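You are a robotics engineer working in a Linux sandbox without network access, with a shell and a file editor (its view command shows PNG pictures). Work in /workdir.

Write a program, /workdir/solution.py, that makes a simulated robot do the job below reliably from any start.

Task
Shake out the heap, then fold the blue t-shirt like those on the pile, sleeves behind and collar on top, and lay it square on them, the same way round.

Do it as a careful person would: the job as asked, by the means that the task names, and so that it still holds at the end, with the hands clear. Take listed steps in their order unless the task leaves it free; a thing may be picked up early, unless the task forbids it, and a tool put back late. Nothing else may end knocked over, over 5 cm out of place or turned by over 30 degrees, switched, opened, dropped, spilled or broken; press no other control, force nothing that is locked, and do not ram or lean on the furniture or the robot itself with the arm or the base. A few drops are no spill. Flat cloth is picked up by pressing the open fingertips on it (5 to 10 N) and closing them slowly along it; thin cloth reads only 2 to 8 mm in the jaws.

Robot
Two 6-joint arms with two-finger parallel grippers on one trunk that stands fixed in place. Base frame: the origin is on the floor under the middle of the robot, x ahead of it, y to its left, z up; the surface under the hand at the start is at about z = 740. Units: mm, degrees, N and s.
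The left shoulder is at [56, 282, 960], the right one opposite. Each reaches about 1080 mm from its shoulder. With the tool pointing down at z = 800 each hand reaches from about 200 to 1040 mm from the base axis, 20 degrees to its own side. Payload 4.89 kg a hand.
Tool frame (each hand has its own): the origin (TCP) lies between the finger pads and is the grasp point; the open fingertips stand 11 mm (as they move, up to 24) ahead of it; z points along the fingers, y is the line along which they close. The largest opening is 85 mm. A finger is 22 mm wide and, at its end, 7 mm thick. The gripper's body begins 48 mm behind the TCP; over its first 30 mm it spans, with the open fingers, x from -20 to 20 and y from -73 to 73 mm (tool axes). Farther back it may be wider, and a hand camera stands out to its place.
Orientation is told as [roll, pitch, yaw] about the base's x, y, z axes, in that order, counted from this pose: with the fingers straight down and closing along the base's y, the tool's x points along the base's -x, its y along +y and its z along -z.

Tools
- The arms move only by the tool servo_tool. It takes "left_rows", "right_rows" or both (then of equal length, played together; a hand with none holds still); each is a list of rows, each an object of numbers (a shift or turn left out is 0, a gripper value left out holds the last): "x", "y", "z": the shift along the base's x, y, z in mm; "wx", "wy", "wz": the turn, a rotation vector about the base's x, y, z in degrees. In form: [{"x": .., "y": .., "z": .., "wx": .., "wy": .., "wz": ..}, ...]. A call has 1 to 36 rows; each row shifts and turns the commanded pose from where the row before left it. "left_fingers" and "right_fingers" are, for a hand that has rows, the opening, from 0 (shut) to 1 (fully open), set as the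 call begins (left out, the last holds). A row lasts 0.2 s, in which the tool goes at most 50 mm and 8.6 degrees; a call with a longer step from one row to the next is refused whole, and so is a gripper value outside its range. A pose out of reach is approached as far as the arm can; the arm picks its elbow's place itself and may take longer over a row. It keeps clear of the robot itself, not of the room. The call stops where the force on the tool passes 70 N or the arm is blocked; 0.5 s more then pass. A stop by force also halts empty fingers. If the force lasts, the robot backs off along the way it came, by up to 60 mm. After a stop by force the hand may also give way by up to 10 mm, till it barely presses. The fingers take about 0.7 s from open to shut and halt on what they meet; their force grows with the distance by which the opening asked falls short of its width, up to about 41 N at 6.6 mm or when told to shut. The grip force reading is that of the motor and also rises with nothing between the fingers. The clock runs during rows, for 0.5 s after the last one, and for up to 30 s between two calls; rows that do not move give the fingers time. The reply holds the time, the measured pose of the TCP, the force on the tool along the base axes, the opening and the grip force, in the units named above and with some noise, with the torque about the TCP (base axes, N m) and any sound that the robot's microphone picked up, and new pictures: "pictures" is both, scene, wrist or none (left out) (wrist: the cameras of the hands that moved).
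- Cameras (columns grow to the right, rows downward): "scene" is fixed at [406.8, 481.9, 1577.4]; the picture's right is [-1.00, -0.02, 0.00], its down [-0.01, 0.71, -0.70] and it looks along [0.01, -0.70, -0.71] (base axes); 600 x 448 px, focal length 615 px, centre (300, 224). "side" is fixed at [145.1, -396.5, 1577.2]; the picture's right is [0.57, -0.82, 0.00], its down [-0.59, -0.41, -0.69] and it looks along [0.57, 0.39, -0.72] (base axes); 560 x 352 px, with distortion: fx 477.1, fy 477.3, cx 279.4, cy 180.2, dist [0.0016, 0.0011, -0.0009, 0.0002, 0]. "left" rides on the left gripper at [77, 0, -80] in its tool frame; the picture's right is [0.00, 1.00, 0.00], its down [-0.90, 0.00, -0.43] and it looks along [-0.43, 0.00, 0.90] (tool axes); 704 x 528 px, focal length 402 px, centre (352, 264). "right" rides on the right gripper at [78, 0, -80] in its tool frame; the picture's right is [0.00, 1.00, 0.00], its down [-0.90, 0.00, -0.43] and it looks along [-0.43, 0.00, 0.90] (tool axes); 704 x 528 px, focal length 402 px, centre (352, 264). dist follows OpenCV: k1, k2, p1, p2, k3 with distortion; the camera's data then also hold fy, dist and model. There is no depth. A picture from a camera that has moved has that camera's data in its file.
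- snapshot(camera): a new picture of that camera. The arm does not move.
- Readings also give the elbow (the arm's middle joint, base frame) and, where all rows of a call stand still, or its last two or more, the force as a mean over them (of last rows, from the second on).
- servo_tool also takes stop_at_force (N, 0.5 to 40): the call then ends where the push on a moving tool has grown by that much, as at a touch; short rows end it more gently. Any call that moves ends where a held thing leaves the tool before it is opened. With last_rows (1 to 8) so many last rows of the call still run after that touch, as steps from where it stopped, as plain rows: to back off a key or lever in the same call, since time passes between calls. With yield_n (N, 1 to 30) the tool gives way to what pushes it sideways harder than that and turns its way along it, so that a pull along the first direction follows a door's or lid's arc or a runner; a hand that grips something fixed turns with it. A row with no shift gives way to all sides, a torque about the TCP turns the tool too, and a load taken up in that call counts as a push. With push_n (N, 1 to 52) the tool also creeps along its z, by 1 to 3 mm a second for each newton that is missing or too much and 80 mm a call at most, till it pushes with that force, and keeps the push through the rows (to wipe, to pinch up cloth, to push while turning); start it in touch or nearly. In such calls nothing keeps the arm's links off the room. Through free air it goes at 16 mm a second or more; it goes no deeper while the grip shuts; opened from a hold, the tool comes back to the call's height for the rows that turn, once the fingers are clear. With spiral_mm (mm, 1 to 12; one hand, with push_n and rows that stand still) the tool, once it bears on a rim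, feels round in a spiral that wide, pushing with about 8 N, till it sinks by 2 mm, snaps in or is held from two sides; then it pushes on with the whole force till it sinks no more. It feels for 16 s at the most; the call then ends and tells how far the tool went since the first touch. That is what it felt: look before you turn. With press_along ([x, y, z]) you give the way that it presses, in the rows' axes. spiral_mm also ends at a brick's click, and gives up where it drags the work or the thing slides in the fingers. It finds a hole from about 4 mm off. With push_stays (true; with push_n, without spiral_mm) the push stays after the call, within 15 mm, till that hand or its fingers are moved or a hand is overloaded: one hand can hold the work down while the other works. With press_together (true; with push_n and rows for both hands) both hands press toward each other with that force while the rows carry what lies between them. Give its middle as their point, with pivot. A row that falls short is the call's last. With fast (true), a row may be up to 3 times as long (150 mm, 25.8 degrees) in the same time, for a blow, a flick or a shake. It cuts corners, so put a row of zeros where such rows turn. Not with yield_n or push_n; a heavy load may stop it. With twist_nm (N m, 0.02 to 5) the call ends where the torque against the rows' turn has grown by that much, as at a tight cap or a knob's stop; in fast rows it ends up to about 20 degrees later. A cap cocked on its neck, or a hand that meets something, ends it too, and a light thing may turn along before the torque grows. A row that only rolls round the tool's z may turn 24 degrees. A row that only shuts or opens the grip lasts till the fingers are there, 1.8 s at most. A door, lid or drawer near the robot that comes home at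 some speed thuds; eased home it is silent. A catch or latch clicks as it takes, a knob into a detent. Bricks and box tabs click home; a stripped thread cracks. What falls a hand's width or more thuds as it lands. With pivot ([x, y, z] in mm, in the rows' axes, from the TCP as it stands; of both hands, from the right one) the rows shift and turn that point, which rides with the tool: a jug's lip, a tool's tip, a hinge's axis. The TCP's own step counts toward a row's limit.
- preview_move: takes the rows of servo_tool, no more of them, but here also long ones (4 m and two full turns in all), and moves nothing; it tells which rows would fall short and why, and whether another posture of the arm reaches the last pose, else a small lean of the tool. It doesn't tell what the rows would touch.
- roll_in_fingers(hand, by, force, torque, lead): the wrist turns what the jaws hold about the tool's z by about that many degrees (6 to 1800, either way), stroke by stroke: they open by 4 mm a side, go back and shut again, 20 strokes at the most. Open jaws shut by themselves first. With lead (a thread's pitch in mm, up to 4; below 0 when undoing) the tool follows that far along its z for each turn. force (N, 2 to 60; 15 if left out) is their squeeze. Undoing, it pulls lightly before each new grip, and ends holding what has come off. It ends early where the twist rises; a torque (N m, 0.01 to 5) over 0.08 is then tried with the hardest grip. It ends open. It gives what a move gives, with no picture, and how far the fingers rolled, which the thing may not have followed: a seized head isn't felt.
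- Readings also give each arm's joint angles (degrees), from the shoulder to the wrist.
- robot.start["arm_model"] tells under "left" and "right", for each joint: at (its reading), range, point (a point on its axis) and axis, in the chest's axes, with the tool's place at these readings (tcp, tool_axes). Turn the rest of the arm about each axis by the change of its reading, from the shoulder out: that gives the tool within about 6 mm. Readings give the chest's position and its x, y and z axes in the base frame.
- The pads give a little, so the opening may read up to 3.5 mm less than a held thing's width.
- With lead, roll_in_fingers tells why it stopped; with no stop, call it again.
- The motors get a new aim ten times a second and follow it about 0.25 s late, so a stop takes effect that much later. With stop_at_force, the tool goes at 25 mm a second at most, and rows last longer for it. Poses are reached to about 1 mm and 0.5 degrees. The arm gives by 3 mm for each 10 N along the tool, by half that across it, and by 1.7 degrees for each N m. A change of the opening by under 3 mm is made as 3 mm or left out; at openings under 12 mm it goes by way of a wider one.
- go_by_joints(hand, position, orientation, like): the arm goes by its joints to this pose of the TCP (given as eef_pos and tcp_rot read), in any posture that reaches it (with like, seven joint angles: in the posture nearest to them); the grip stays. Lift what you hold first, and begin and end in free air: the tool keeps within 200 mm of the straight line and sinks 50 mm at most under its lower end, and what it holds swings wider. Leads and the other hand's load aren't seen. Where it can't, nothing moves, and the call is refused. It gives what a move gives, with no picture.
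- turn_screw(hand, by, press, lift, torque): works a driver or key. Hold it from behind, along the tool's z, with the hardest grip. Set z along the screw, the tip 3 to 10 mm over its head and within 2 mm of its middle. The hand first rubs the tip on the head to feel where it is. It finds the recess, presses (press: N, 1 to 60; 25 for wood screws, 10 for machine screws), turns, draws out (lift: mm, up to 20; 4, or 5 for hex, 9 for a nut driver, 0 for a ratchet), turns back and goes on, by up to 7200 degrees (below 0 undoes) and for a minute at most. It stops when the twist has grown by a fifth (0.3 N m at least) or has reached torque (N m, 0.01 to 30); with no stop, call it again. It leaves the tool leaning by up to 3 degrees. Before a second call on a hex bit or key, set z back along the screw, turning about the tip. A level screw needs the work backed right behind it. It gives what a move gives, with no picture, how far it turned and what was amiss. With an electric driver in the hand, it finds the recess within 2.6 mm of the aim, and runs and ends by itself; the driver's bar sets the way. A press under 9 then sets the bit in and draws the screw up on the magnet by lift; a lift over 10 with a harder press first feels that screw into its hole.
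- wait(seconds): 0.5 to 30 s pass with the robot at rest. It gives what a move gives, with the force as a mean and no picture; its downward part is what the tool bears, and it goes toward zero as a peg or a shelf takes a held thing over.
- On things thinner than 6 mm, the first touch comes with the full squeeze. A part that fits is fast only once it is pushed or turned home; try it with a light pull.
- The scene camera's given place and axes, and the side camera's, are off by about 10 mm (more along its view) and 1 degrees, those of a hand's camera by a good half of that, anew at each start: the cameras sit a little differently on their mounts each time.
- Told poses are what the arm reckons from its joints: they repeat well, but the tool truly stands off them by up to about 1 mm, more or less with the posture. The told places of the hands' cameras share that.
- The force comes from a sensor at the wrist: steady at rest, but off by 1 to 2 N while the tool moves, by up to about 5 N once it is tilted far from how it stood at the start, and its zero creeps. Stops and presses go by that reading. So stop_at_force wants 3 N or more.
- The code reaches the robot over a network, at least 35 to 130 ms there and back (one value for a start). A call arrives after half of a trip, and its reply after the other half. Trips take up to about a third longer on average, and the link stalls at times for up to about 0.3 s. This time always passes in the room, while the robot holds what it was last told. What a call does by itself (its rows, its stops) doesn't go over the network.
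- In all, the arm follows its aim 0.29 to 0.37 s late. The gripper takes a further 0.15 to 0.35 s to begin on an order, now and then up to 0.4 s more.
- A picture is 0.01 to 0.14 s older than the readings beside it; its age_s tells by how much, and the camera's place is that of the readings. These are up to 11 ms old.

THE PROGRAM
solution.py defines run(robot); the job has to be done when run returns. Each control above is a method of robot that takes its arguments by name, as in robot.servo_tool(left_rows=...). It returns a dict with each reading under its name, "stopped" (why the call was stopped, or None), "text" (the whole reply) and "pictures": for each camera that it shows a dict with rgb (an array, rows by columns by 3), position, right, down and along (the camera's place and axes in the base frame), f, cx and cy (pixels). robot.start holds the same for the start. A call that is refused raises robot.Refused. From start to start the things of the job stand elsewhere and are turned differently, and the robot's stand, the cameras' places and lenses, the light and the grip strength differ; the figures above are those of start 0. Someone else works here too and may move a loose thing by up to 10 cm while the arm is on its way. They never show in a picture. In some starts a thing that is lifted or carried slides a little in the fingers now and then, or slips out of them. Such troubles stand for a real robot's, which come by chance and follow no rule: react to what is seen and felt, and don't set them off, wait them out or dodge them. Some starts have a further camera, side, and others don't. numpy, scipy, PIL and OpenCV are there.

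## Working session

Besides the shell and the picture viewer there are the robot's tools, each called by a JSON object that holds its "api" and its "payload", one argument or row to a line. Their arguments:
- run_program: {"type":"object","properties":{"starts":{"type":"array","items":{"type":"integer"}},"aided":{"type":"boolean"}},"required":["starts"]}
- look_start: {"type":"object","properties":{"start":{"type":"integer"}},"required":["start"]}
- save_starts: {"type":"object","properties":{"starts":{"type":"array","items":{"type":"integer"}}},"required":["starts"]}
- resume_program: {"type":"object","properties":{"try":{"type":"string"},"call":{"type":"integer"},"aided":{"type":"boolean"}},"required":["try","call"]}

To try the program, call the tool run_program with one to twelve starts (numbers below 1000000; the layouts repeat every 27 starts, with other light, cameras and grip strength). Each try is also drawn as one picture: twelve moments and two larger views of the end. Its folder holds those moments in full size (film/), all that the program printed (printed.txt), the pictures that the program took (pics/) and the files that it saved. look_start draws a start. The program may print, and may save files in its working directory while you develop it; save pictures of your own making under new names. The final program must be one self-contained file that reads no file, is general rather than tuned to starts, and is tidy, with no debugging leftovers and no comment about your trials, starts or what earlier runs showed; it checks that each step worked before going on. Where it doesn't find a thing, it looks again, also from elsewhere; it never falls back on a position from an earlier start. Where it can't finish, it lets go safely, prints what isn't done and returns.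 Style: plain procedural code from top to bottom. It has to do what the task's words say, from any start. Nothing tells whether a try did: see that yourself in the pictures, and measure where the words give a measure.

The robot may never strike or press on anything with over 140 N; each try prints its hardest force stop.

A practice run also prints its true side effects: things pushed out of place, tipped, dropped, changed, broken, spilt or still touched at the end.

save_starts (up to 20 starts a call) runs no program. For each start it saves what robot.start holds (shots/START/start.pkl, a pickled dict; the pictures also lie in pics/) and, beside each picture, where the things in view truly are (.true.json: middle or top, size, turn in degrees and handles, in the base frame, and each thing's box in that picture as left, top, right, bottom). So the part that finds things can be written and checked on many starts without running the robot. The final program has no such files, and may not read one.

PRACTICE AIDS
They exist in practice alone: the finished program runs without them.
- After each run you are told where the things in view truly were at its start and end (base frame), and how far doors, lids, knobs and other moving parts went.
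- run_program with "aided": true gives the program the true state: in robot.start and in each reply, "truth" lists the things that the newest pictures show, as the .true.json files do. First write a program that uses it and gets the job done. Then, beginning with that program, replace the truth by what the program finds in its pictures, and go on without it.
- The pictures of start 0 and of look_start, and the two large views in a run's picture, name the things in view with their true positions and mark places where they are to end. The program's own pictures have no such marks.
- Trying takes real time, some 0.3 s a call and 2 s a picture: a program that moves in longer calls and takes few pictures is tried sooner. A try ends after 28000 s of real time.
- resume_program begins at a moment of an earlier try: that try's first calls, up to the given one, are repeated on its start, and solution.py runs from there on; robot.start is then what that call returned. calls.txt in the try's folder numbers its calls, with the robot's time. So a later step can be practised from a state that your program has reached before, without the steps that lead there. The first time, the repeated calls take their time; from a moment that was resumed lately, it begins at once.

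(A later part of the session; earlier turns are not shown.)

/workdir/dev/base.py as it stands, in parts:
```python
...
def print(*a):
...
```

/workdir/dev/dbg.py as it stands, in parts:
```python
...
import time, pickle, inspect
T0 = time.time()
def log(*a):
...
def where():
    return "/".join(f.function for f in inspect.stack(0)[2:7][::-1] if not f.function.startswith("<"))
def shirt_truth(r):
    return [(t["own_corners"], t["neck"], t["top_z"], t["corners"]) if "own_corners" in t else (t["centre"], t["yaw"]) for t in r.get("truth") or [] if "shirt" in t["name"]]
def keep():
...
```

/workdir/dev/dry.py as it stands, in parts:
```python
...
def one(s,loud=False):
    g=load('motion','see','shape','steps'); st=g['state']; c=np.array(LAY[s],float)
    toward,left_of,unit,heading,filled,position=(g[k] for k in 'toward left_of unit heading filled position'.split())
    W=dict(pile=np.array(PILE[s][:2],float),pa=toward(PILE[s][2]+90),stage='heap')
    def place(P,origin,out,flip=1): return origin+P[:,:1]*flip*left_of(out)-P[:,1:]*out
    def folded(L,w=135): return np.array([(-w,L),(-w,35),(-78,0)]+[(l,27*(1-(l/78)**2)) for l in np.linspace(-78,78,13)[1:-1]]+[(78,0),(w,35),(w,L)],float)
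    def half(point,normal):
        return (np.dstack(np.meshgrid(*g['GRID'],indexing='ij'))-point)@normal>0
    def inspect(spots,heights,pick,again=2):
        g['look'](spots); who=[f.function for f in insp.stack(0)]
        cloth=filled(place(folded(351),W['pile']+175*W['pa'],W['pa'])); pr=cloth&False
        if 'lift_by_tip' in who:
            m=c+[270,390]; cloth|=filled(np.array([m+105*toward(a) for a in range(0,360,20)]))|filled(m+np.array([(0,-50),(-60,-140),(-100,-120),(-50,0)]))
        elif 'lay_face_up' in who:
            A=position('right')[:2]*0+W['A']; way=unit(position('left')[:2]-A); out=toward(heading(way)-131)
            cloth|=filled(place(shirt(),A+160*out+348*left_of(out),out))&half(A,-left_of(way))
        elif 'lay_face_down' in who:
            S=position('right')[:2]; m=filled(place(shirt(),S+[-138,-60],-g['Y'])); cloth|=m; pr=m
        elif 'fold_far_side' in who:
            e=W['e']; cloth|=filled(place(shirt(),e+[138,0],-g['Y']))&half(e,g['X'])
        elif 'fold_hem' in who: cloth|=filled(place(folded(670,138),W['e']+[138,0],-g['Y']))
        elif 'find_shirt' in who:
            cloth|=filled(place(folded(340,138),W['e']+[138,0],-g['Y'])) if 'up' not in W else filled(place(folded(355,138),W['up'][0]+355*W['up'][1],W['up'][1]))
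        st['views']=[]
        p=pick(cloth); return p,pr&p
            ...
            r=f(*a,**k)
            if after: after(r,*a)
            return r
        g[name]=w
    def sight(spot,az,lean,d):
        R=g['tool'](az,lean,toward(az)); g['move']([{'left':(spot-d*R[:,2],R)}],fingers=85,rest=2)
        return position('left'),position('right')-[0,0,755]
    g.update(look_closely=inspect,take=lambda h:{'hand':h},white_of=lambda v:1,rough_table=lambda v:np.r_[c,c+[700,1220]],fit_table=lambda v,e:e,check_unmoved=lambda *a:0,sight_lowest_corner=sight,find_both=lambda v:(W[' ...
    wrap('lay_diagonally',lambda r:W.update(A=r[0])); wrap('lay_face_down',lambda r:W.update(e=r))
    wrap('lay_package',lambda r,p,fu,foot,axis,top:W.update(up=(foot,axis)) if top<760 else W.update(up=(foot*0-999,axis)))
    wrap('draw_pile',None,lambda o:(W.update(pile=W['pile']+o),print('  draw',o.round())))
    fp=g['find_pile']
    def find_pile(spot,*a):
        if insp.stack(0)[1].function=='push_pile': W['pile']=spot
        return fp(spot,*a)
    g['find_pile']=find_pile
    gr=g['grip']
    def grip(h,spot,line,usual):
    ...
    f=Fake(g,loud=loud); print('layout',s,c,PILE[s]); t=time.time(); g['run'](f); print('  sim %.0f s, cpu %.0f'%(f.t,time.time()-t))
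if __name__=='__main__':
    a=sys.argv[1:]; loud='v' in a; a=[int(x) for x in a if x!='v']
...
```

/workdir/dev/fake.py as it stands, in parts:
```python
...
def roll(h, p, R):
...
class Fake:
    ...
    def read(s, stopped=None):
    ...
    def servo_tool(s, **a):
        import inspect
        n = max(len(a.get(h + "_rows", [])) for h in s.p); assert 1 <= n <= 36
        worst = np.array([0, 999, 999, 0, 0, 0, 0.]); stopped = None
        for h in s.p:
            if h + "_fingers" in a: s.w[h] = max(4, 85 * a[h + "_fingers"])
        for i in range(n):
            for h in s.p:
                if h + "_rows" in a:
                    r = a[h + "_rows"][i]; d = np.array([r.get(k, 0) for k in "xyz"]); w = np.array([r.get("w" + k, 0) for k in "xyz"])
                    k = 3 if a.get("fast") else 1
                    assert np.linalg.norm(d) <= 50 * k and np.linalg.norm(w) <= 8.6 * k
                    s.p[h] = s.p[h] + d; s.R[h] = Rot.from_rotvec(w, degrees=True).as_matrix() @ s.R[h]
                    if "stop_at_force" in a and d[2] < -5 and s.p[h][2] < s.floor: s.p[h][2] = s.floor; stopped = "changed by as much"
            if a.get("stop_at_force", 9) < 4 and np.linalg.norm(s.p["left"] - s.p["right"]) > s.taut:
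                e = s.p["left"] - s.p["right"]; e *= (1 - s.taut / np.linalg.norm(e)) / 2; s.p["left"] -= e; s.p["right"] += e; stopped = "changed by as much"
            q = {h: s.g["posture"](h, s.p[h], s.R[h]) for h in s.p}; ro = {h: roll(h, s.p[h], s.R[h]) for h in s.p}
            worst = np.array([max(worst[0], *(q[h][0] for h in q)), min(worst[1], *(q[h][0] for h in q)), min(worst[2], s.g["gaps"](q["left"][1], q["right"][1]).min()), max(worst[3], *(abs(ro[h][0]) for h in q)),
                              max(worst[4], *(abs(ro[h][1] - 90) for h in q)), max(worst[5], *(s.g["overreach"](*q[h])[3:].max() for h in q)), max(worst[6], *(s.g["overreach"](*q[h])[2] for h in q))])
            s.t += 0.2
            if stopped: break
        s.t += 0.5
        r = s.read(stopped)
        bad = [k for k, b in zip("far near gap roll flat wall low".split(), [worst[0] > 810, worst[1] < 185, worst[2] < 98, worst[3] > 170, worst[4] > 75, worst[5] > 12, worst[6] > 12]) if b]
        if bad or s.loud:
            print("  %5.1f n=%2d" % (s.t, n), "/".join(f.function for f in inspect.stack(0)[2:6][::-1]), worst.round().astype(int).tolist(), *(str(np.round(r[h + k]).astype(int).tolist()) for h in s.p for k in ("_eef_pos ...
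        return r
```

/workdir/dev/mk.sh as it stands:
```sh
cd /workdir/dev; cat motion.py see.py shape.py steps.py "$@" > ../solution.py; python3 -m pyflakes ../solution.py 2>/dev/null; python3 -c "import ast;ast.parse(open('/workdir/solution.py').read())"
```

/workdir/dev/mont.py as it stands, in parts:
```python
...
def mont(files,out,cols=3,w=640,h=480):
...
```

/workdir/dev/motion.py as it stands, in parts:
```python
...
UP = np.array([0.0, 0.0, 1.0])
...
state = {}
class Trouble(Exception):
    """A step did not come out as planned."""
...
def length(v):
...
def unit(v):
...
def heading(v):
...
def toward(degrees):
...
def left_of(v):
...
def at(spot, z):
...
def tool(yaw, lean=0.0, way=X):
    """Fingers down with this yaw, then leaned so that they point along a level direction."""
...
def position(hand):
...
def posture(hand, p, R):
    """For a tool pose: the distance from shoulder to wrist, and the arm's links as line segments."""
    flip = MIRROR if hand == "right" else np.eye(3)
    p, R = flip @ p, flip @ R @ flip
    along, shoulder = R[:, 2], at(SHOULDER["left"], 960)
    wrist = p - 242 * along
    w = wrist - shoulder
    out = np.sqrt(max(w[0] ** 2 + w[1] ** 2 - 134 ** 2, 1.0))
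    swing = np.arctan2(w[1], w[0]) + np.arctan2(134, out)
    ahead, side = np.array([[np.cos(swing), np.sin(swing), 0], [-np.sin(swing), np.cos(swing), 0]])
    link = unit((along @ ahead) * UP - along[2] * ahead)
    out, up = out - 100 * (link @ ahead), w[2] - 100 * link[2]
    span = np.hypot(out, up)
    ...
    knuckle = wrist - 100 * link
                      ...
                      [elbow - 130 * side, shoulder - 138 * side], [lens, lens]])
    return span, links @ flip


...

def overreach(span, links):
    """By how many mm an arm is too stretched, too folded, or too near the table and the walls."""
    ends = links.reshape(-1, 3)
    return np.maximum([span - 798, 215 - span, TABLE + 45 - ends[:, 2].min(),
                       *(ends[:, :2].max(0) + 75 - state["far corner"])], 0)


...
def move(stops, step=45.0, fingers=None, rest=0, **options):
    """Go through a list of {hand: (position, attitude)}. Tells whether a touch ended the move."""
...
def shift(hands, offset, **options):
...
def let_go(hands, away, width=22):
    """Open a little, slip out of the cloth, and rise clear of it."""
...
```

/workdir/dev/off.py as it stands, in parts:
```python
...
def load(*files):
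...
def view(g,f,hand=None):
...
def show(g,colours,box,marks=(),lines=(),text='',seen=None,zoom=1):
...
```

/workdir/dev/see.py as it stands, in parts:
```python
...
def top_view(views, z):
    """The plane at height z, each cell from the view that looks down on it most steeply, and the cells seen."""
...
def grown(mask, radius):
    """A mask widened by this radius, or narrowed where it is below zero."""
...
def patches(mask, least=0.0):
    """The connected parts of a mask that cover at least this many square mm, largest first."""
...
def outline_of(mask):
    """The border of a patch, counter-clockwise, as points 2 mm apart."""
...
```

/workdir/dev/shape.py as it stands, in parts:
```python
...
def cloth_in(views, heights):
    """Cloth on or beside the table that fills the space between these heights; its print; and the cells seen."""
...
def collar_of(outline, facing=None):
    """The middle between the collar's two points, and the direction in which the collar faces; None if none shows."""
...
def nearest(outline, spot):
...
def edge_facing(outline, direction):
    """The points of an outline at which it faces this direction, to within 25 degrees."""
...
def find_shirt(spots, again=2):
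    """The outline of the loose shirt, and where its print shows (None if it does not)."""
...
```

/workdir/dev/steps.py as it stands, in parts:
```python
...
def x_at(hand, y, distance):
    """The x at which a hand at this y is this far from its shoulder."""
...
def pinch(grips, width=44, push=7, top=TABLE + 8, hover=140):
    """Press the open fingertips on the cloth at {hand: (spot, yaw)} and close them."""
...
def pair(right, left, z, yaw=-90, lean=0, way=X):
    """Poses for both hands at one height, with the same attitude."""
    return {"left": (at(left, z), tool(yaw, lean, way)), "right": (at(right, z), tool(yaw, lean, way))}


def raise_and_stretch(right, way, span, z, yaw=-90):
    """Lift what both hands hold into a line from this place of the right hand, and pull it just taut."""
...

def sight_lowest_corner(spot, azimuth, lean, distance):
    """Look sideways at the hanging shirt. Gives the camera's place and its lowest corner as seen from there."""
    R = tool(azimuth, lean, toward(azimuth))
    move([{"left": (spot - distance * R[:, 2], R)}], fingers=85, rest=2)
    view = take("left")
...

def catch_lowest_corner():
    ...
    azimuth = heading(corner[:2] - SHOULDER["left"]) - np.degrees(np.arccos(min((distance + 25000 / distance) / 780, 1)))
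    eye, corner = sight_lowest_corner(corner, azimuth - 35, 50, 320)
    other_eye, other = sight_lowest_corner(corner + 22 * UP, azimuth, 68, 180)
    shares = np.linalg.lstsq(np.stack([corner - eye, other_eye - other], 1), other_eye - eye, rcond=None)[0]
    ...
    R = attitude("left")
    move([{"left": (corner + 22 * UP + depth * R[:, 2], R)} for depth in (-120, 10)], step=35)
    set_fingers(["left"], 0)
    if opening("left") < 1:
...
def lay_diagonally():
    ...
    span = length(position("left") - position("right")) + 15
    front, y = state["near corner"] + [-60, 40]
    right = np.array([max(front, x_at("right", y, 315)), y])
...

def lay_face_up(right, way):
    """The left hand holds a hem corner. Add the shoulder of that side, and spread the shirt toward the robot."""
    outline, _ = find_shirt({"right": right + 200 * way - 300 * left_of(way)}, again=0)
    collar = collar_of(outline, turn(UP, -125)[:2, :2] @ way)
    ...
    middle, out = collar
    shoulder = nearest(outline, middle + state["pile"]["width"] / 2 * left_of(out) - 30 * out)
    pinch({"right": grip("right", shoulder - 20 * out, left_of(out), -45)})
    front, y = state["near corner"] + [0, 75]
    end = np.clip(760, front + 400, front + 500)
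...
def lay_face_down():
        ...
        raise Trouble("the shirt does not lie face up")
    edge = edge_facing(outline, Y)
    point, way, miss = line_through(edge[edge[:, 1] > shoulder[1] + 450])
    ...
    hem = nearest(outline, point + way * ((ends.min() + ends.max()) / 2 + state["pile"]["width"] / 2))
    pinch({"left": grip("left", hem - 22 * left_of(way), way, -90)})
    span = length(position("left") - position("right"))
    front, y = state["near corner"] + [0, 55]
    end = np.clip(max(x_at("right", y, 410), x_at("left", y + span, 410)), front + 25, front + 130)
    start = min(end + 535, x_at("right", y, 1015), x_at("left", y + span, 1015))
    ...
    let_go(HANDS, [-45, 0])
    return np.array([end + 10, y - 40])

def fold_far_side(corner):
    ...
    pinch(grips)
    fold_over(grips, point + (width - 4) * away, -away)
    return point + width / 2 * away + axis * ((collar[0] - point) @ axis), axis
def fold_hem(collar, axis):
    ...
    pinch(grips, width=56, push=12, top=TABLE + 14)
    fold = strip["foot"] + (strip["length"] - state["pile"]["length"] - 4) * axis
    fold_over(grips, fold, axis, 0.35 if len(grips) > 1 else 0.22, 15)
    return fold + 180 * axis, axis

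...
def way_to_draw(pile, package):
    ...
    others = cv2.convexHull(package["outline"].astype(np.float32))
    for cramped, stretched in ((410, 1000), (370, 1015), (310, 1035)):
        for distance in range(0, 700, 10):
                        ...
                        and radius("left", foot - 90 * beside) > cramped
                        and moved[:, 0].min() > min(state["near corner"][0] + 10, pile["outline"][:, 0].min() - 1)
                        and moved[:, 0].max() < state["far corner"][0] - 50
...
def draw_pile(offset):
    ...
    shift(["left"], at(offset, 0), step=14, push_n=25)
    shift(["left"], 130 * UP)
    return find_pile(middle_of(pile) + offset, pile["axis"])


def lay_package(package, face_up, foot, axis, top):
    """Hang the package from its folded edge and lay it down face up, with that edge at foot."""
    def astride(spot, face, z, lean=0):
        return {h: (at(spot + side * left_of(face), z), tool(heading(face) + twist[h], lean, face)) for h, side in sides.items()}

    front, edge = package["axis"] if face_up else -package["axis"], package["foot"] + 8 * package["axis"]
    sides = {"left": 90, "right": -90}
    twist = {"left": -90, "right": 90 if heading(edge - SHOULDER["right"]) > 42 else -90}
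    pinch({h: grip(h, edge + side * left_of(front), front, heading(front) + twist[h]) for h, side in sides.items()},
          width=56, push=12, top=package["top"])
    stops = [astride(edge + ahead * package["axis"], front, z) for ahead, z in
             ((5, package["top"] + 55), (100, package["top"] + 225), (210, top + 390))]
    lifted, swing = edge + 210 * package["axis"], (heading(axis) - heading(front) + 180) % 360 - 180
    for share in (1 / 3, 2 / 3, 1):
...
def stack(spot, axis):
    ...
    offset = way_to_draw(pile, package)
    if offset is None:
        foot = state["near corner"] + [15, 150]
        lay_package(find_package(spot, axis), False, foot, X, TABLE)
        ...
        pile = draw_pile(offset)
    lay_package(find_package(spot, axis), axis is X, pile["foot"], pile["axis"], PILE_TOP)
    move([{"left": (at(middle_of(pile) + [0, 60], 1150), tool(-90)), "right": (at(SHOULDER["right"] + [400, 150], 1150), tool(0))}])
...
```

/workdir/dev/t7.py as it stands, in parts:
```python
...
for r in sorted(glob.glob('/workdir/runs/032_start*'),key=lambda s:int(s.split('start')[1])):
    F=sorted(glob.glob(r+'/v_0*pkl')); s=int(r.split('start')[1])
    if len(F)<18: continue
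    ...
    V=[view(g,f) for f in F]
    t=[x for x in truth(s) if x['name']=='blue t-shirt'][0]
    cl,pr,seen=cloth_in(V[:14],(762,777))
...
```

```bash
cd /workdir/dev; R=../runs; ls $R/033_start1/ | tr '\n' ' '; tail -52 $R/033_start1/log.txt | cut -c1-200 | grep -v "^     right"; python3 - <<'E'
import cv2,glob
from mont import mont,load
R='../runs/033_start'
def crop(f): return cv2.imread(f)[100:400,330:640]
mont([R+'22/v_018_left.pkl',R+'22/v_019_left.pkl',R+'10/v_018_left.pkl',R+'10/v_019_left.pkl']+[crop(R+s+'/top_06.png') for s in ('1','12','0')]+[R+'4/film/07_56s.png',R+'4/film/08_67s.png',R+'4/film/09_80s.png',R+'4/film/10_87s.png',R+'1/film/'+sorted(glob.glob(R+'1/film/*'))[-1].split('/')[-1]],'m.png',4,470,360)
E
```

```text
calls.txt film film.png log.txt pics printed.txt solution.py top_00.png top_01.png top_02.png top_03.png top_04.png top_05.png top_06.png top_07.png v_001_left.pkl v_002_right.pkl v_003_left.pkl v_004_right.pkl v_005_left.pkl v_006_right.pkl v_007_left.pkl v_008_right.pkl v_009_left.pkl v_010_right.pkl v_011_left.pkl v_012_right.pkl v_013_left.pkl v_014_right.pkl v_015_left.pkl v_016_right.pkl v_017_right.pkl v_018_left.pkl v_019_left.pkl v_020_right.pkl v_021_right.pkl v_022_left.pkl v_023_left.pkl v_024_left.pkl v_025_right.pkl v_026_left.pkl v_027_right.pkl v_028_left.pkl v_029_right.pkl v_030_left.pkl v_031_right.pkl v_032_left.pkl v_033_right.pkl v_034_left.pkl #96 fold_hem/pinch/pinch/move/servo t=188.1 real=1294 
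     left [409.0, 82.5, 793.8] [0.3, -0.1, -1.2] F [-0.2, -0.1, 0.7] w 56.0 0.1 [28.1, 20.0, 0.0, 125.6, 145.5, 90.3, 26.9]
#97 pinch/touch_down/shift/move/servo t=190.3 real=1303 STOP stopped in row 2 (left hand): the force on the tool changed by as much as was asked; the c
     left [409.8, 82.3, 764.2] [0.2, -0.1, -1.2] F [-0.4, 0.7, 3.2] w 56.4 0.5 [28.1, 24.3, 0.0, 126.3, 150.6, 90.3, 26.9]
#98 pinch/touch_down/shift/move/servo t=192.6 real=1320 STOP stopped in row 2 (right hand): the force on the tool changed by as much as was asked; the 
     left [409.3, 82.8, 764.6] [0.2, -0.1, -1.2] F [-0.1, -0.2, 1.9] w 56.4 1.0 [28.1, 24.2, 0.0, 126.4, 150.5, 90.3, 26.9]
#99 fold_hem/pinch/pinch/set_fingers/servo t=198.4 real=1383 
     left [409.8, 82.1, 767.9] [0.2, -0.6, -1.4] F [0.0, -0.6, 10.8] w 4.8 25.4 [28.2, 23.8, 0.0, 126.3, 150.5, 90.5, 26.8]
#100 retried/fold_hem/fold_over/move/servo t=204.1 real=1436 
     left [397.5, -519.1, 777.4] [-21.8, -9.8, 2.5] F [-0.3, 1.9, 4.0] w 4.4 26.1 [62.3, 78.6, 0.0, 24.0, 126.4, 89.1, 63.1]
#101 fold_hem/fold_over/let_go/set_fingers/servo t=206.8 real=1461 
     left [397.6, -518.8, 778.7] [-21.7, -9.7, 2.4] F [-1.0, -0.2, 1.6] w 22.0 0.1 [62.3, 78.6, 0.0, 23.8, 126.0, 89.1, 63.0]
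#102 fold_over/let_go/shift/move/servo t=207.9 real=1469 
     left [396.4, -533.9, 819.3] [-27.1, -11.0, 3.4] F [-1.4, 0.8, -0.8] w 22.4 0.1 [62.5, 76.2, 0.0, 25.4, 130.7, 88.3, 63.8]
#103 fold_over/let_go/shift/move/servo t=209.0 real=1474 
     left [396.9, -534.3, 909.0] [-28.8, -11.5, 3.8] F [-0.9, 1.3, -0.3] w 22.4 0.0 [62.5, 70.7, 0.0, 24.3, 125.8, 88.0, 63.8]
#104 inspect_logged/look_closely/look/move/servo t=212.9 real=1476 
     left [439.2, -121.0, 1246.8] [-0.3, 10.9, -90.0] F [-0.8, -0.8, 0.2] w 85.1 0.1 [46.0, 35.3, 0.0, 25.4, 52.6, 97.3, -43.4]
#105 snap v_032_left find_shirt/inspect_logged/look_closely/look/take [([[460.0, -610.0, 743.0], [511.0, -549.0, 743.0], [401.0, -434.0, 758.0], [553.0, -396.0, 757.0]], [495.0, -541.0, 742.0], 791.0,
#106 snap v_033_right find_shirt/inspect_logged/look_closely/look/take [([[460.0, -610.0, 743.0], [511.0, -549.0, 743.0], [401.0, -434.0, 758.0], [553.0, -396.0, 757.0]], [495.0, -541.0, 742.0], 791.0
INSPECT 6 run/run/stack/find_package/find_shirt area 83484 print 0 views 2
BOX run/run/stack/find_package foot [492.1, -243.2] mid [495.6, -428.3] axis -88.9 w 250 l 370
#107 inspect_logged/look_closely/look/move/servo t=217.0 real=1481 
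     left [473.5, 324.0, 1245.1] [0.0, 11.7, -90.4] F [-0.1, -1.0, 0.1] w 85.1 0.0 [1.6, -8.3, 0.0, 83.3, 74.7, 101.7, -88.8]
#108 snap v_034_left find_pile/inspect_logged/look_closely/look/take [([[460.0, -610.0, 743.0], [511.0, -549.0, 743.0], [401.0, -434.0, 758.0], [553.0, -396.0, 757.0]], [495.0, -541.0, 742.0], 791.0, 
INSPECT 7 run/run/stack/find_pile area 91532 print 7404 views 1
BOX run/run/stack/find_pile foot [300.4, 388.6] mid [475.1, 383.6] axis -1.6 w 270 l 349
#109 run/stack/draw_pile/move/servo t=220.7 real=1485 
     left [475.2, 383.0, 820.0] [0.0, 0.2, -91.3] F [-0.5, 0.3, 0.6] w 43.5 0.1 [-13.6, 8.9, 0.0, 135.3, 144.2, 90.2, -104.9]
#110 draw_pile/touch_down/shift/move/servo t=222.4 real=1486 STOP stopped in row 1 (left hand): the force on the tool changed by as much as was asked; the c
     left [475.7, 383.0, 800.5] [-0.1, 0.2, -91.3] F [-0.4, 0.0, 0.4] w 43.5 0.0 [-13.5, 12.0, 0.0, 136.1, 148.2, 90.2, -104.8]
#111 run/stack/draw_pile/set_fingers/servo t=224.2 real=1488 
     left [476.1, 383.0, 796.7] [0.0, 0.0, -91.3] F [-2.3, -2.2, 18.2] w 44.1 3.3 [-13.6, 12.8, 0.0, 136.2, 149.0, 90.0, -104.9]
#112 stack/draw_pile/shift/move/servo t=229.1 real=1495 
     left [603.8, 149.2, 796.1] [-0.6, 0.3, -91.4] F [-5.7, 11.1, 25.1] w 45.6 6.2 [13.8, 31.8, 0.0, 104.2, 135.3, 90.2, -77.6]
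#113 stack/draw_pile/shift/move/servo t=230.1 real=1496 STOP stopped in row 3 (left hand): the held thing left the tool; the commanded pose is now the 
     left [603.8, 146.2, 874.7] [0.2, 0.2, -91.4] F [-0.3, 0.3, 0.0] w 42.4 0.2 [14.1, 24.5, 0.0, 101.5, 126.1, 90.3, -77.3]
```

View /workdir/dev/m.png

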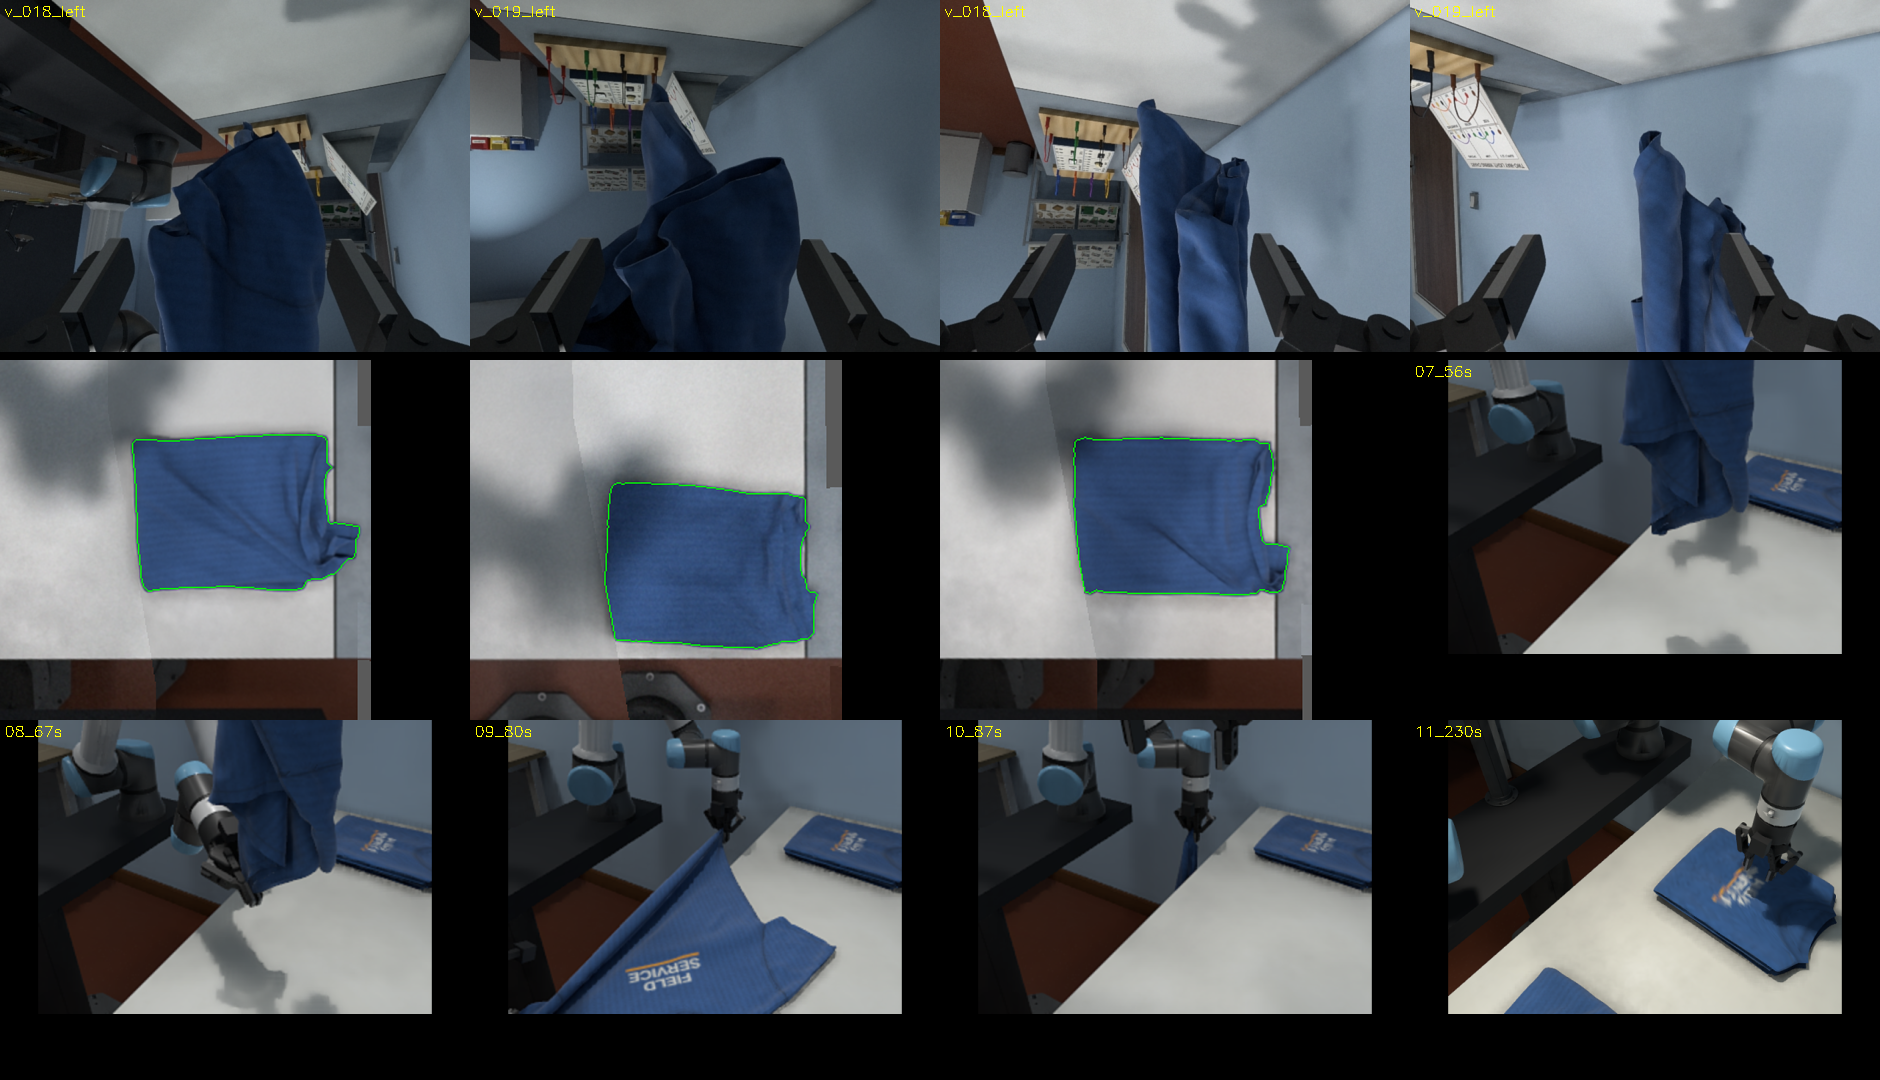

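```bash
cd /workdir/dev; cat > meas.py <<'E'
from off import *
g=load('motion','see','shape'); st=g['state']
globals().update({k:g[k] for k in 'length unit heading cloth_in patches outline_of spots_of grown top_view line_through edge_facing collar_of left_of X Y box_of'.split()})
def stage(r,name):
    F=[f for f in sorted(glob.glob(r+'/v_0*pkl'))[14:] if name+'/find_shirt' in pickle.load(open(f,'rb'))['where']]
    if not F: return None
    st.update(pickle.load(open(F[-1],'rb'))['state']); V=[view(g,f) for f in F]
    cl,pr,seen=cloth_in(V,[744]); m=patches(cl&~grown(g['filled'](st['pile']['outline']),10))[0]
    return outline_of(m),V
def prof(o,ys): return [(round(o[abs(o[:,1]-y)<3][:,0].min()),round(o[abs(o[:,1]-y)<3][:,0].max())) for y in ys]
if __name__=='__main__':
  for r in sorted(glob.glob('/workdir/runs/%s_start*'%sys.argv[1])):
    print(r[-8:])
    for f in sorted(glob.glob(r+'/v_0*pkl'))[16:20]:
        p=pickle.load(open(f,'rb'))
        if 'sight' in p['where'] and p['truth']:
            t=[x for x in p['truth'] if x['name']=='blue t-shirt']; st['reading']=p['reading']; R=g['attitude']('right'); az=heading(R[:,2]); a=heading(g['attitude']('left')[:,2])
            if t: print('  az %.0f left az %.0f'%(az,a),[((np.array(c)-g['position']('right'))@g['turn'](g['UP'],az)).round().tolist() for c in t[0]['own_corners']])
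    for n in ('fold_far_side','fold_hem'):
        s=stage(r,n)
        if s:
            o=s[0]; c=collar_of(o,-Y); print('  ',n,'collar',c and c[0].round(),prof(o,c[0][1]+np.array([70,200,340,480,620])))
E
python3 meas.py 033; grep -A2 "lay_face_down/move\|fold_far_side/fold_over/move" ../runs/033_start{1,12,0}/log.txt -h| cut -c1-100; grep -h PINCH ../runs/033_start{1,12,0}/log.txt
```

```text
3_start0
  az 34 left az -99 [[-1.0, 57.0, -740.0], [64.0, -38.0, -520.0], [16.0, 0.0, -12.0], [113.0, -10.0, -638.0]]
  az 34 left az -64 [[-2.0, 57.0, -740.0], [64.0, -38.0, -520.0], [16.0, 0.0, -12.0], [113.0, -10.0, -638.0]]
3_start1
  az 25 left az -87 [[-23.0, -27.0, -740.0], [73.0, -44.0, -522.0], [15.0, -0.0, -12.0], [97.0, -39.0, -641.0]]
  az 25 left az -51 [[-24.0, -26.0, -740.0], [73.0, -44.0, -522.0], [15.0, -0.0, -12.0], [96.0, -38.0, -641.0]]
_start10
  az 31 left az -71 [[-14.0, 34.0, -741.0], [58.0, -54.0, -524.0], [15.0, -1.0, -11.0], [96.0, -38.0, -642.0]]
  az 30 left az -36 [[-13.0, 33.0, -741.0], [57.0, -53.0, -524.0], [15.0, -0.0, -11.0], [96.0, -38.0, -642.0]]
_start12
  az 32 left az -70 [[-30.0, 15.0, -740.0], [71.0, -49.0, -520.0], [15.0, 1.0, -8.0], [87.0, -46.0, -638.0]]
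  az 32 left az -35 [[-29.0, 15.0, -740.0], [71.0, -49.0, -521.0], [15.0, 1.0, -9.0], [88.0, -47.0, -638.0]]
_start22
  az 40 left az -112 [[-24.0, -28.0, -731.0], [93.0, -24.0, -513.0], [11.0, -0.0, -11.0], [107.0, -6.0, -634.0]]
  az 40 left az -76 [[-25.0, -27.0, -731.0], [93.0, -25.0, -513.0], [11.0, -0.0, -11.0], [106.0, -6.0, -634.0]]
  az 40 left az -111 [[-24.0, -28.0, -731.0], [93.0, -25.0, -513.0], [11.0, -0.0, -11.0], [106.0, -6.0, -634.0]]
3_start4
  az 33 left az -70 [[17.0, 46.0, -739.0], [59.0, -45.0, -520.0], [12.0, -0.0, -10.0], [113.0, -31.0, -639.0]]
  az 33 left az -35 [[17.0, 46.0, -739.0], [59.0, -45.0, -521.0], [12.0, -1.0, -10.0], [113.0, -31.0, -639.0]]
#72 run/retried/lay_face_down/move/servo t=148.0 real=1134 
     left [378.7, 88.7, 769.9] [40.1, -0.3, -90.1] F [-0.3, -0.5, 2.2] w 3.2 25.3 [42.4, 38.2, 0.0, 
     right [378.2, -518.6, 770.6] [4.3, 14.3, -94.5] F [0.1, -1.0, 2.4] w 3.6 25.5 [-51.5, 8.0, 0.0,
--
#86 retried/fold_far_side/fold_over/move/servo t=174.5 real=1265 
     left [541.1, 76.4, 776.2] [0.2, -0.1, -90.9] F [0.0, 0.0, 1.6] w 4.8 25.9 [22.4, 32.1, 0.0, 108
     right [411.2, -414.6, 776.9] [0.3, 0.0, -91.0] F [0.6, -0.3, 0.5] w 4.0 7.8 [-21.6, 9.5, 0.0, 1
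--
#72 run/retried/lay_face_down/move/servo t=149.0 real=1135 
     left [471.0, 308.1, 769.5] [28.4, 9.0, -91.2] F [2.3, -2.8, 2.8] w 4.3 7.3 [1.6, 31.1, 0.0, 150
     right [472.8, -319.5, 770.2] [26.8, -8.6, -89.2] F [0.5, 2.0, 2.7] w 4.1 22.6 [-0.5, 29.5, 0.0,
--
#86 retried/fold_far_side/fold_over/move/servo t=178.3 real=1267 
     left [621.3, 263.8, 775.2] [0.1, 0.0, -89.1] F [0.3, -0.5, 0.6] w 5.9 2.8 [2.3, 31.4, 0.0, 109.
     right [502.8, -224.6, 774.9] [0.3, 0.1, -89.4] F [0.9, 0.5, 1.1] w 3.5 22.3 [7.7, 22.5, 0.0, 12
--
#72 run/retried/lay_face_down/move/servo t=144.9 real=1096 
     left [378.2, 207.2, 769.4] [36.1, 20.2, -90.6] F [0.5, -2.5, 0.0] w 4.5 9.2 [33.8, 36.4, 0.0, 1
     right [379.6, -417.1, 770.2] [-3.4, 0.5, -89.9] F [0.6, 2.8, 3.1] w 3.6 40.9 [-23.5, 8.0, 0.0, 
--
#86 retried/fold_far_side/fold_over/move/servo t=171.7 real=1235 
     left [546.2, 168.8, 775.7] [0.4, -0.2, -91.3] F [0.2, -0.2, 1.7] w 3.3 40.7 [13.1, 28.0, 0.0, 1
     right [411.0, -303.8, 775.3] [0.1, 0.1, -91.3] F [0.0, 0.2, 0.7] w 3.9 15.0 [-3.0, 11.7, 0.0, 1
PINCH {'right': ([472.0, -303.0], -30)}
PINCH {'right': ([692.0, -264.0], -42)}
PINCH {'left': ([835.0, 74.0], -93)}
PINCH {'left': ([730.0, 73.0], -91), 'right': ([843.0, -422.0], -91)}
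PINCH {'left': ([409.0, 83.0], -1), 'right': ([609.0, 79.0], -1)}
PINCH {'right': ([654.0, -75.0], -52)}
PINCH {'right': ([708.0, -57.0], -41)}
PINCH {'left': ([919.0, 294.0], -87)}
PINCH {'left': ([817.0, 266.0], -89), 'right': ([949.0, -218.0], -89)}
PINCH {'left': ([693.0, 282.0], 1), 'right': ([493.0, 280.0], 1)}
PINCH {'right': ([452.0, -208.0], -24)}
PINCH {'right': ([713.0, -169.0], -44)}
PINCH {'left': ([832.0, 192.0], -88)}
PINCH {'left': ([721.0, 164.0], -91), 'right': ([835.0, -313.0], -91)}
PINCH {'left': ([410.0, 188.0], -2), 'right': ([609.0, 182.0], -2)}
```

```bash
cd /workdir/dev; sed -i 's/inspect.stack(0)\[2:7\]\[::-1\] if not f.function.startswith("<"))/inspect.stack(0)[2:12][::-1] if f.function not in SKIP and f.function[0] not in "<_")/; s/^T0 = time.time()/T0 = time.time(); SKIP = "run retried inspect_logged look_closely servo move take main".split()/' dbg.py
python3 - <<'E'
from meas import *
for s in (1,12,0):
    r='/workdir/runs/033_start%d'%s
    for n in ((24,25),(28,29),(32,33)):
        F=[glob.glob(r+'/v_%03d*'%k)[0] for k in n]; st.update(pickle.load(open(F[-1],'rb'))['state']); V=[view(g,f) for f in F]
        cl,pr,seen=cloth_in(V,[744]); o=outline_of(patches(cl&~grown(g['filled'](st['pile']['outline']),10))[0])
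        c=collar_of(o,-Y); y=o[:,1].min() if c is None else c[0][1]
        t=[x for x in V[-1]['truth'] if x['name']=='blue t-shirt'][0]
        print(s,n,c and c[0].round(),t['neck'],prof(o,y+np.array([70,200,340,480,620] if n[0]<32 else [100,200,300])),o[:,1].max().round())
E
```

```text
1 (24, 25) [ 490. -569.] [490.0, -550.0, 742.0] [(362, 750), (368, 830), (370, 742), (371, 748), (374, 754)] 124.0
1 (28, 29) [ 499. -565.] [499.0, -545.0, 742.0] [(376, 620), (378, 623), (382, 624), (382, 628), (390, 628)] 128.0
1 (32, 33) None [495.0, -541.0, 742.0] [(367, 624), (370, 622), (369, 615)] -236.0
12 (24, 25) [ 595. -378.] [597.0, -356.0, 742.0] [(464, 843), (464, 941), (464, 838), (460, 838), (458, 840)] 314.0
12 (28, 29) [ 605. -376.] [605.0, -354.0, 742.0] [(474, 717), (474, 720), (472, 720), (472, 716), (468, 716)] 316.0
12 (32, 33) None [596.0, -350.0, 742.0] [(466, 724), (472, 737), (478, 742)] -38.0
0 (24, 25) [ 489. -470.] [489.0, -452.0, 742.0] [(358, 737), (363, 832), (366, 730), (368, 737), (371, 744)] 221.0
0 (28, 29) [ 497. -469.] [498.0, -449.0, 742.0] [(368, 614), (372, 620), (374, 626), (378, 632), (384, 630)] 221.0
0 (32, 33) None [503.0, -443.0, 742.0] [(358, 615), (360, 618), (362, 616)] -136.0
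```

```bash
cd /workdir/dev; python3 - <<'E'
from meas import *
ims=[]
for s in (7,8,26,4,0,21):
    F=sorted(glob.glob('/workdir/runs/032_start%d/v_0*pkl'%s)); st.update(pickle.load(open(F[-1],'rb'))['state']); V=[view(g,f) for f in F[:14]]
    col,seen=top_view(V,740); c=st['near corner']
    ims.append(show(g,col,(c[0]-150,c[1]-280,c[0]+720,c[1]+300),text=s,seen=seen,zoom=1.1))
mont(ims,'m.png',6,320,480)
E
```

```text
(no output)
```

View /workdir/dev/m.png

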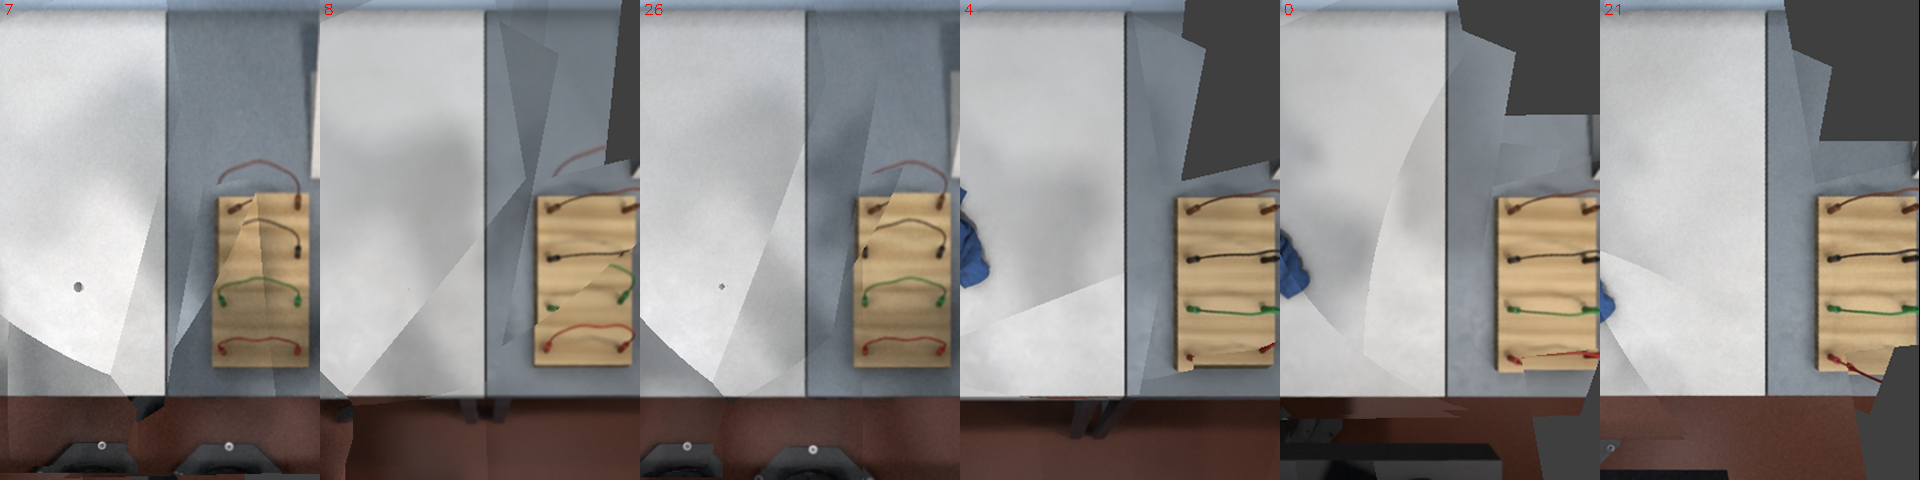

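```bash
cd /workdir/dev; cat > ed.py <<'E'
class Ed:
    def __init__(s,f): s.f=f; s.s=open(f).read()
    def rep(s,a,b):
        assert s.s.count(a)==1,(s.s.count(a),a)
        s.s=s.s.replace(a,b); s.save()
    def between(s,a,b,new):
        i=s.s.index(a); j=s.s.index(b,i+1); s.s=s.s[:i]+new+s.s[j:]; s.save()
    def save(s): open(s.f,'w').write(s.s)
E
python3 - <<'E'
from ed import Ed
m=Ed('motion.py')
m.rep('"""For a tool pose: the distance from shoulder to wrist, and the arm\'s links as line segments."""','"""For a tool pose: the distance from shoulder to wrist, the arm\'s links as line segments, and the wrist\'s roll."""')
m.rep("    return span, links @ flip\n","    return span, links @ flip, np.degrees(np.arccos(np.clip(-link @ R[:, 0], -1, 1)))\n")
m.rep('''def overreach(span, links):
    """By how many mm an arm is too stretched, too folded, or too near the table and the walls."""''','''def overreach(span, links, roll):
    """By how many mm an arm is too stretched, too folded, too near the table and the walls, or too twisted."""''')
m.rep('''*(ends[:, :2].max(0) + 75 - state["far corner"])], 0)''','''*(ends[:, :2].max(0) + 75 - state["far corner"]), 2 * (roll - 162)], 0)''')
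f=Ed('fake.py'); f.rep("[3:].max()","[3:5].max()")
s=Ed('steps.py')
s.rep("azimuth - 35, 50, 320)","azimuth - 35, 300)"); s.rep("azimuth, 68, 180)","azimuth, 190)")
s.rep("def sight_lowest_corner(spot, azimuth, lean, distance):","def sight_lowest_corner(spot, azimuth, distance):"); s.rep("R = tool(azimuth, lean, toward(azimuth))","R = tool(azimuth, 66, toward(azimuth))")
s.rep('''    move([{"left": (corner + 22 * UP + depth * R[:, 2], R)} for depth in (-120, 10)], step=35)
''','''    move([{"left": (corner + at(ahead * toward(azimuth), up), R)} for ahead, up in ((-130, 35), (9, 19))], step=35)
''')
s.between('    front, y = state["near corner"] + [-60, 40]','# ----','''    front, y = state["near corner"] + [50, 40]
    right = np.array([max(front, x_at("right", y, 315)), y])
    way = unit(np.array([max(0.8 * (y + 230), 0, x_at("left", y + span, 315) - right[0]), span]))
    ahead = np.clip(x_at("right", y + 326 - 370 * way[0], 890) - right[0] - 286 * way[0], 240, 400)
    line = raise_and_stretch(right + 240 * X, way, span, 1330)
    stops = ((ahead, 1300), (ahead, 1200), (0, 1200 - ahead), (0.1 * (400 - ahead), 790))
    move([pair(right - x * left_of(way), right - x * left_of(way) + line, z) for x, z in stops])
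    let_go(["right"], [0, 0], 50)
    return right + 200 * way - (ahead - 90) * left_of(way), way


''')
s.rep('''def lay_face_up(right, way):''','''def lay_face_up(spot, way):''')
s.rep('''find_shirt({"right": right + 200 * way - 300 * left_of(way)}, again=0)''','''find_shirt({"right": spot}, again=0)''')
s.rep('''middle + state["pile"]["width"] / 2 * left_of(out) - 30 * out''','''middle + (state["pile"]["width"] / 2 + 8) * left_of(out) - 32 * out''')
s.rep('''front, y = state["near corner"] + [0, 75]''','''front, y = state["near corner"] + [0, 85]''')
s.between("    edge = edge_facing(outline, Y)",'    pinch({"left": grip("left", hem','''    near, far = outline[(outline @ [-1, 1.2]).argmax()], outline[(outline @ [1, 1.2]).argmax()]
    if not 320 < length(far - near) < 520:
        raise Trouble("the hem does not lie open")
    way = unit(far - near)
    hem = nearest(outline, (near + far) / 2 + (state["pile"]["width"] / 2 - 5) * way)
''')
s.rep('''    front, y = state["near corner"] + [0, 55]
''','''    front, side = state["near corner"]
    y = np.clip(-330, side + 15, side + 90)
''')
s.rep("return np.array([end + 10, y - 40])","return np.array([end - 10, y - 55])")
s.rep("point + (width - 4) * away","point + (width + 14) * away")
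s.rep('''state["pile"]["length"] - 4) * axis''','''state["pile"]["length"] - 30) * axis''')
s.rep('''return fold + 180 * axis, axis''','''return fold + 200 * axis, axis''')
s.rep('''    shift(["left"], 130 * UP)
''','''    shift(["left"], 130 * UP, fingers=52)
''')
s.between("def lay_package","    stops = [astride",'''def astride(spot, face, z, lean=0):
    """Poses for both hands on the folded edge of a package whose front looks in this direction when it hangs."""
    return pair(spot - 90 * left_of(face), spot + 90 * left_of(face), z, heading(face) - 90, lean, face)


def lay_package(package, face_up, foot, axis, top):
    """Hang the package from its folded edge and lay it down face up, with that edge at foot."""
    front, edge = package["axis"] if face_up else -package["axis"], package["foot"] + 8 * package["axis"]
    pinch({h: grip(h, p[:2], front, heading(front) - 90) for h, (p, _) in astride(edge, front, 0).items()},
          width=56, push=12, top=package["top"])
''')
s.between("    if offset is None:\n        foot","    if offset is None:\n        raise","")
s.rep("axis is X","False")
s.rep("((410, 1000), (370, 1015), (310, 1035))","((410, 1000, 10), (370, 1015, 10), (300, 1035, -25))"); s.rep("for cramped, stretched in","for cramped, stretched, margin in"); s.rep('state["near corner"][0] + 10, pile','state["near corner"][0] + margin, pile')
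d=Ed('dry.py')
d.rep("def sight(spot,az,lean,d):","def sight(spot,az,d):"); d.rep("(az,lean,","(az,66,")
d.rep("A=position('right')[:2]*0+W['A']; way=unit(position('left')[:2]-A); out","spot,way=W['A']; A=spot-200*way+310*left_of(way); out"); d.rep("W.update(A=r[0])","W.update(A=r)")
d.rep("folded(340,138)","folded(352,138)")
E
python3 dry.py 2>&1 | cut -c1-190 | grep -v "sim \|fold_far_side$"
```

```text
layout 0 [ 250. -472.] (530, 508, -105)
  draw [  80. -299.]
layout 1 [ 250. -572.] (477, 382, -91)
  draw [ 131. -236.]
layout 2 [ 400. -622.] (709, 338, -100)
  draw [ -4. -20.]
layout 3 [ 400. -422.] (621, 598, -91)
  draw [  24. -269.]
layout 4 [ 500. -322.] (791, 655, -92)
  draw [ -91. -369.]
layout 5 [ 450. -572.] (736, 370, -83)
  draw [ -46. -111.]
layout 6 [ 350. -272.] (630, 691, -93)
  draw [  16. -340.]
layout 7 [350.  28.] (584, 997, -94)
  grip turned -55 right [711. 287.] lay_face_up
  150.6 n=14 find_shirt/inspect/look/move [762, 465, 98, 124, 14, 0, 0] [478, 440, 1246] [0, 12, -90] [538, 110, 1246] [0, 12, -90] gap
Not done: there is no room to bring the pile within reach
layout 8 [ 450. -172.] (727, 800, -97)
  grip turned 45 right [502. 431.] fold_hem
  draw [ -58. -456.]
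layout 9 [ 300. -522.] (607, 440, -85)
  draw [  48. -132.]
layout 10 [ 400. -422.] (724, 529, -94)
  draw [ -71. -176.]
layout 11 [ 450. -522.] (713, 455, -98)
  draw [ -43. -101.]
layout 12 [ 450. -372.] (759, 574, -81)
  draw [ -96. -295.]
layout 13 [ 400. -322.] (639, 619, -85)
  draw [  28. -319.]
layout 14 [ 250. -372.] (564, 581, -95)
  draw [  72. -208.]
layout 15 [ 500. -472.] (790, 500, -90)
  draw [ -86. -224.]
layout 16 [ 400. -322.] (690, 640, -90)
  draw [ -32. -308.]
layout 17 [ 300. -122.] (590, 840, -90)
  grip turned 55 right [458. 481.] fold_hem
  draw [  23. -439.]
layout 18 [ 550. -472.] (810, 510, -80)
  grip turned 25 right [802. 205.] fold_hem
  draw [ -50. -367.]
layout 19 [ 200. -522.] (543, 438, -99)
  draw [  83. -215.]
layout 20 [ 450. -522.] (738, 429, -88)
  draw [ -66. -123.]
layout 21 [ 300. -622.] (533, 332, -84)
  draw [  92. -143.]
layout 22 [ 200. -422.] (412, 550, -89)
  draw [ 216. -360.]
layout 23 [ 300. -122.] (590, 840, -90)
  grip turned 55 right [458. 481.] fold_hem
  draw [  23. -439.]
layout 24 [ 300. -422.] (546, 522, -83)
  draw [ 107. -226.]
layout 25 [ 500. -522.] (785, 472, -86)
  draw [ -90. -212.]
layout 26 [350. -72.] (563, 943, -90)
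  draw [ -46. -438.]
```

```bash
cd /workdir/dev; sed -i 's/(300, 1035, -25)/(300, 1040, -40)/; s/max(0.8 \* (y + 230), 0,/max(1.2 * (y + 230), 0,/; s/286 \* way\[0\], 240, 400)/286 * way[0], 220, 400)/' steps.py; python3 dry.py 7 17 26| cut -c1-190; sh mk.sh dbg.py
```

```text
layout 7 [350.  28.] (584, 997, -94)
  grip turned -40 right [720. 251.] lay_face_up
  grip turned -45 right [885. 152.] fold_far_side
  151.4 n=14 find_shirt/inspect/look/move [762, 465, 98, 124, 14, 0, 0] [478, 440, 1246] [0, 12, -90] [538, 110, 1246] [0, 12, -90] gap
  draw [ -81. -463.]
  grip turned 25 right [628. 332.] lay_package
  sim 217 s, cpu 2
layout 17 [ 300. -122.] (590, 840, -90)
  grip turned -35 right [905.   4.] fold_far_side
  grip turned 55 right [458. 481.] fold_hem
  draw [  23. -439.]
  sim 217 s, cpu 2
layout 26 [350. -72.] (563, 943, -90)
  grip turned -50 right [929.  52.] fold_far_side
  draw [ -67. -425.]
  sim 213 s, cpu 1
```

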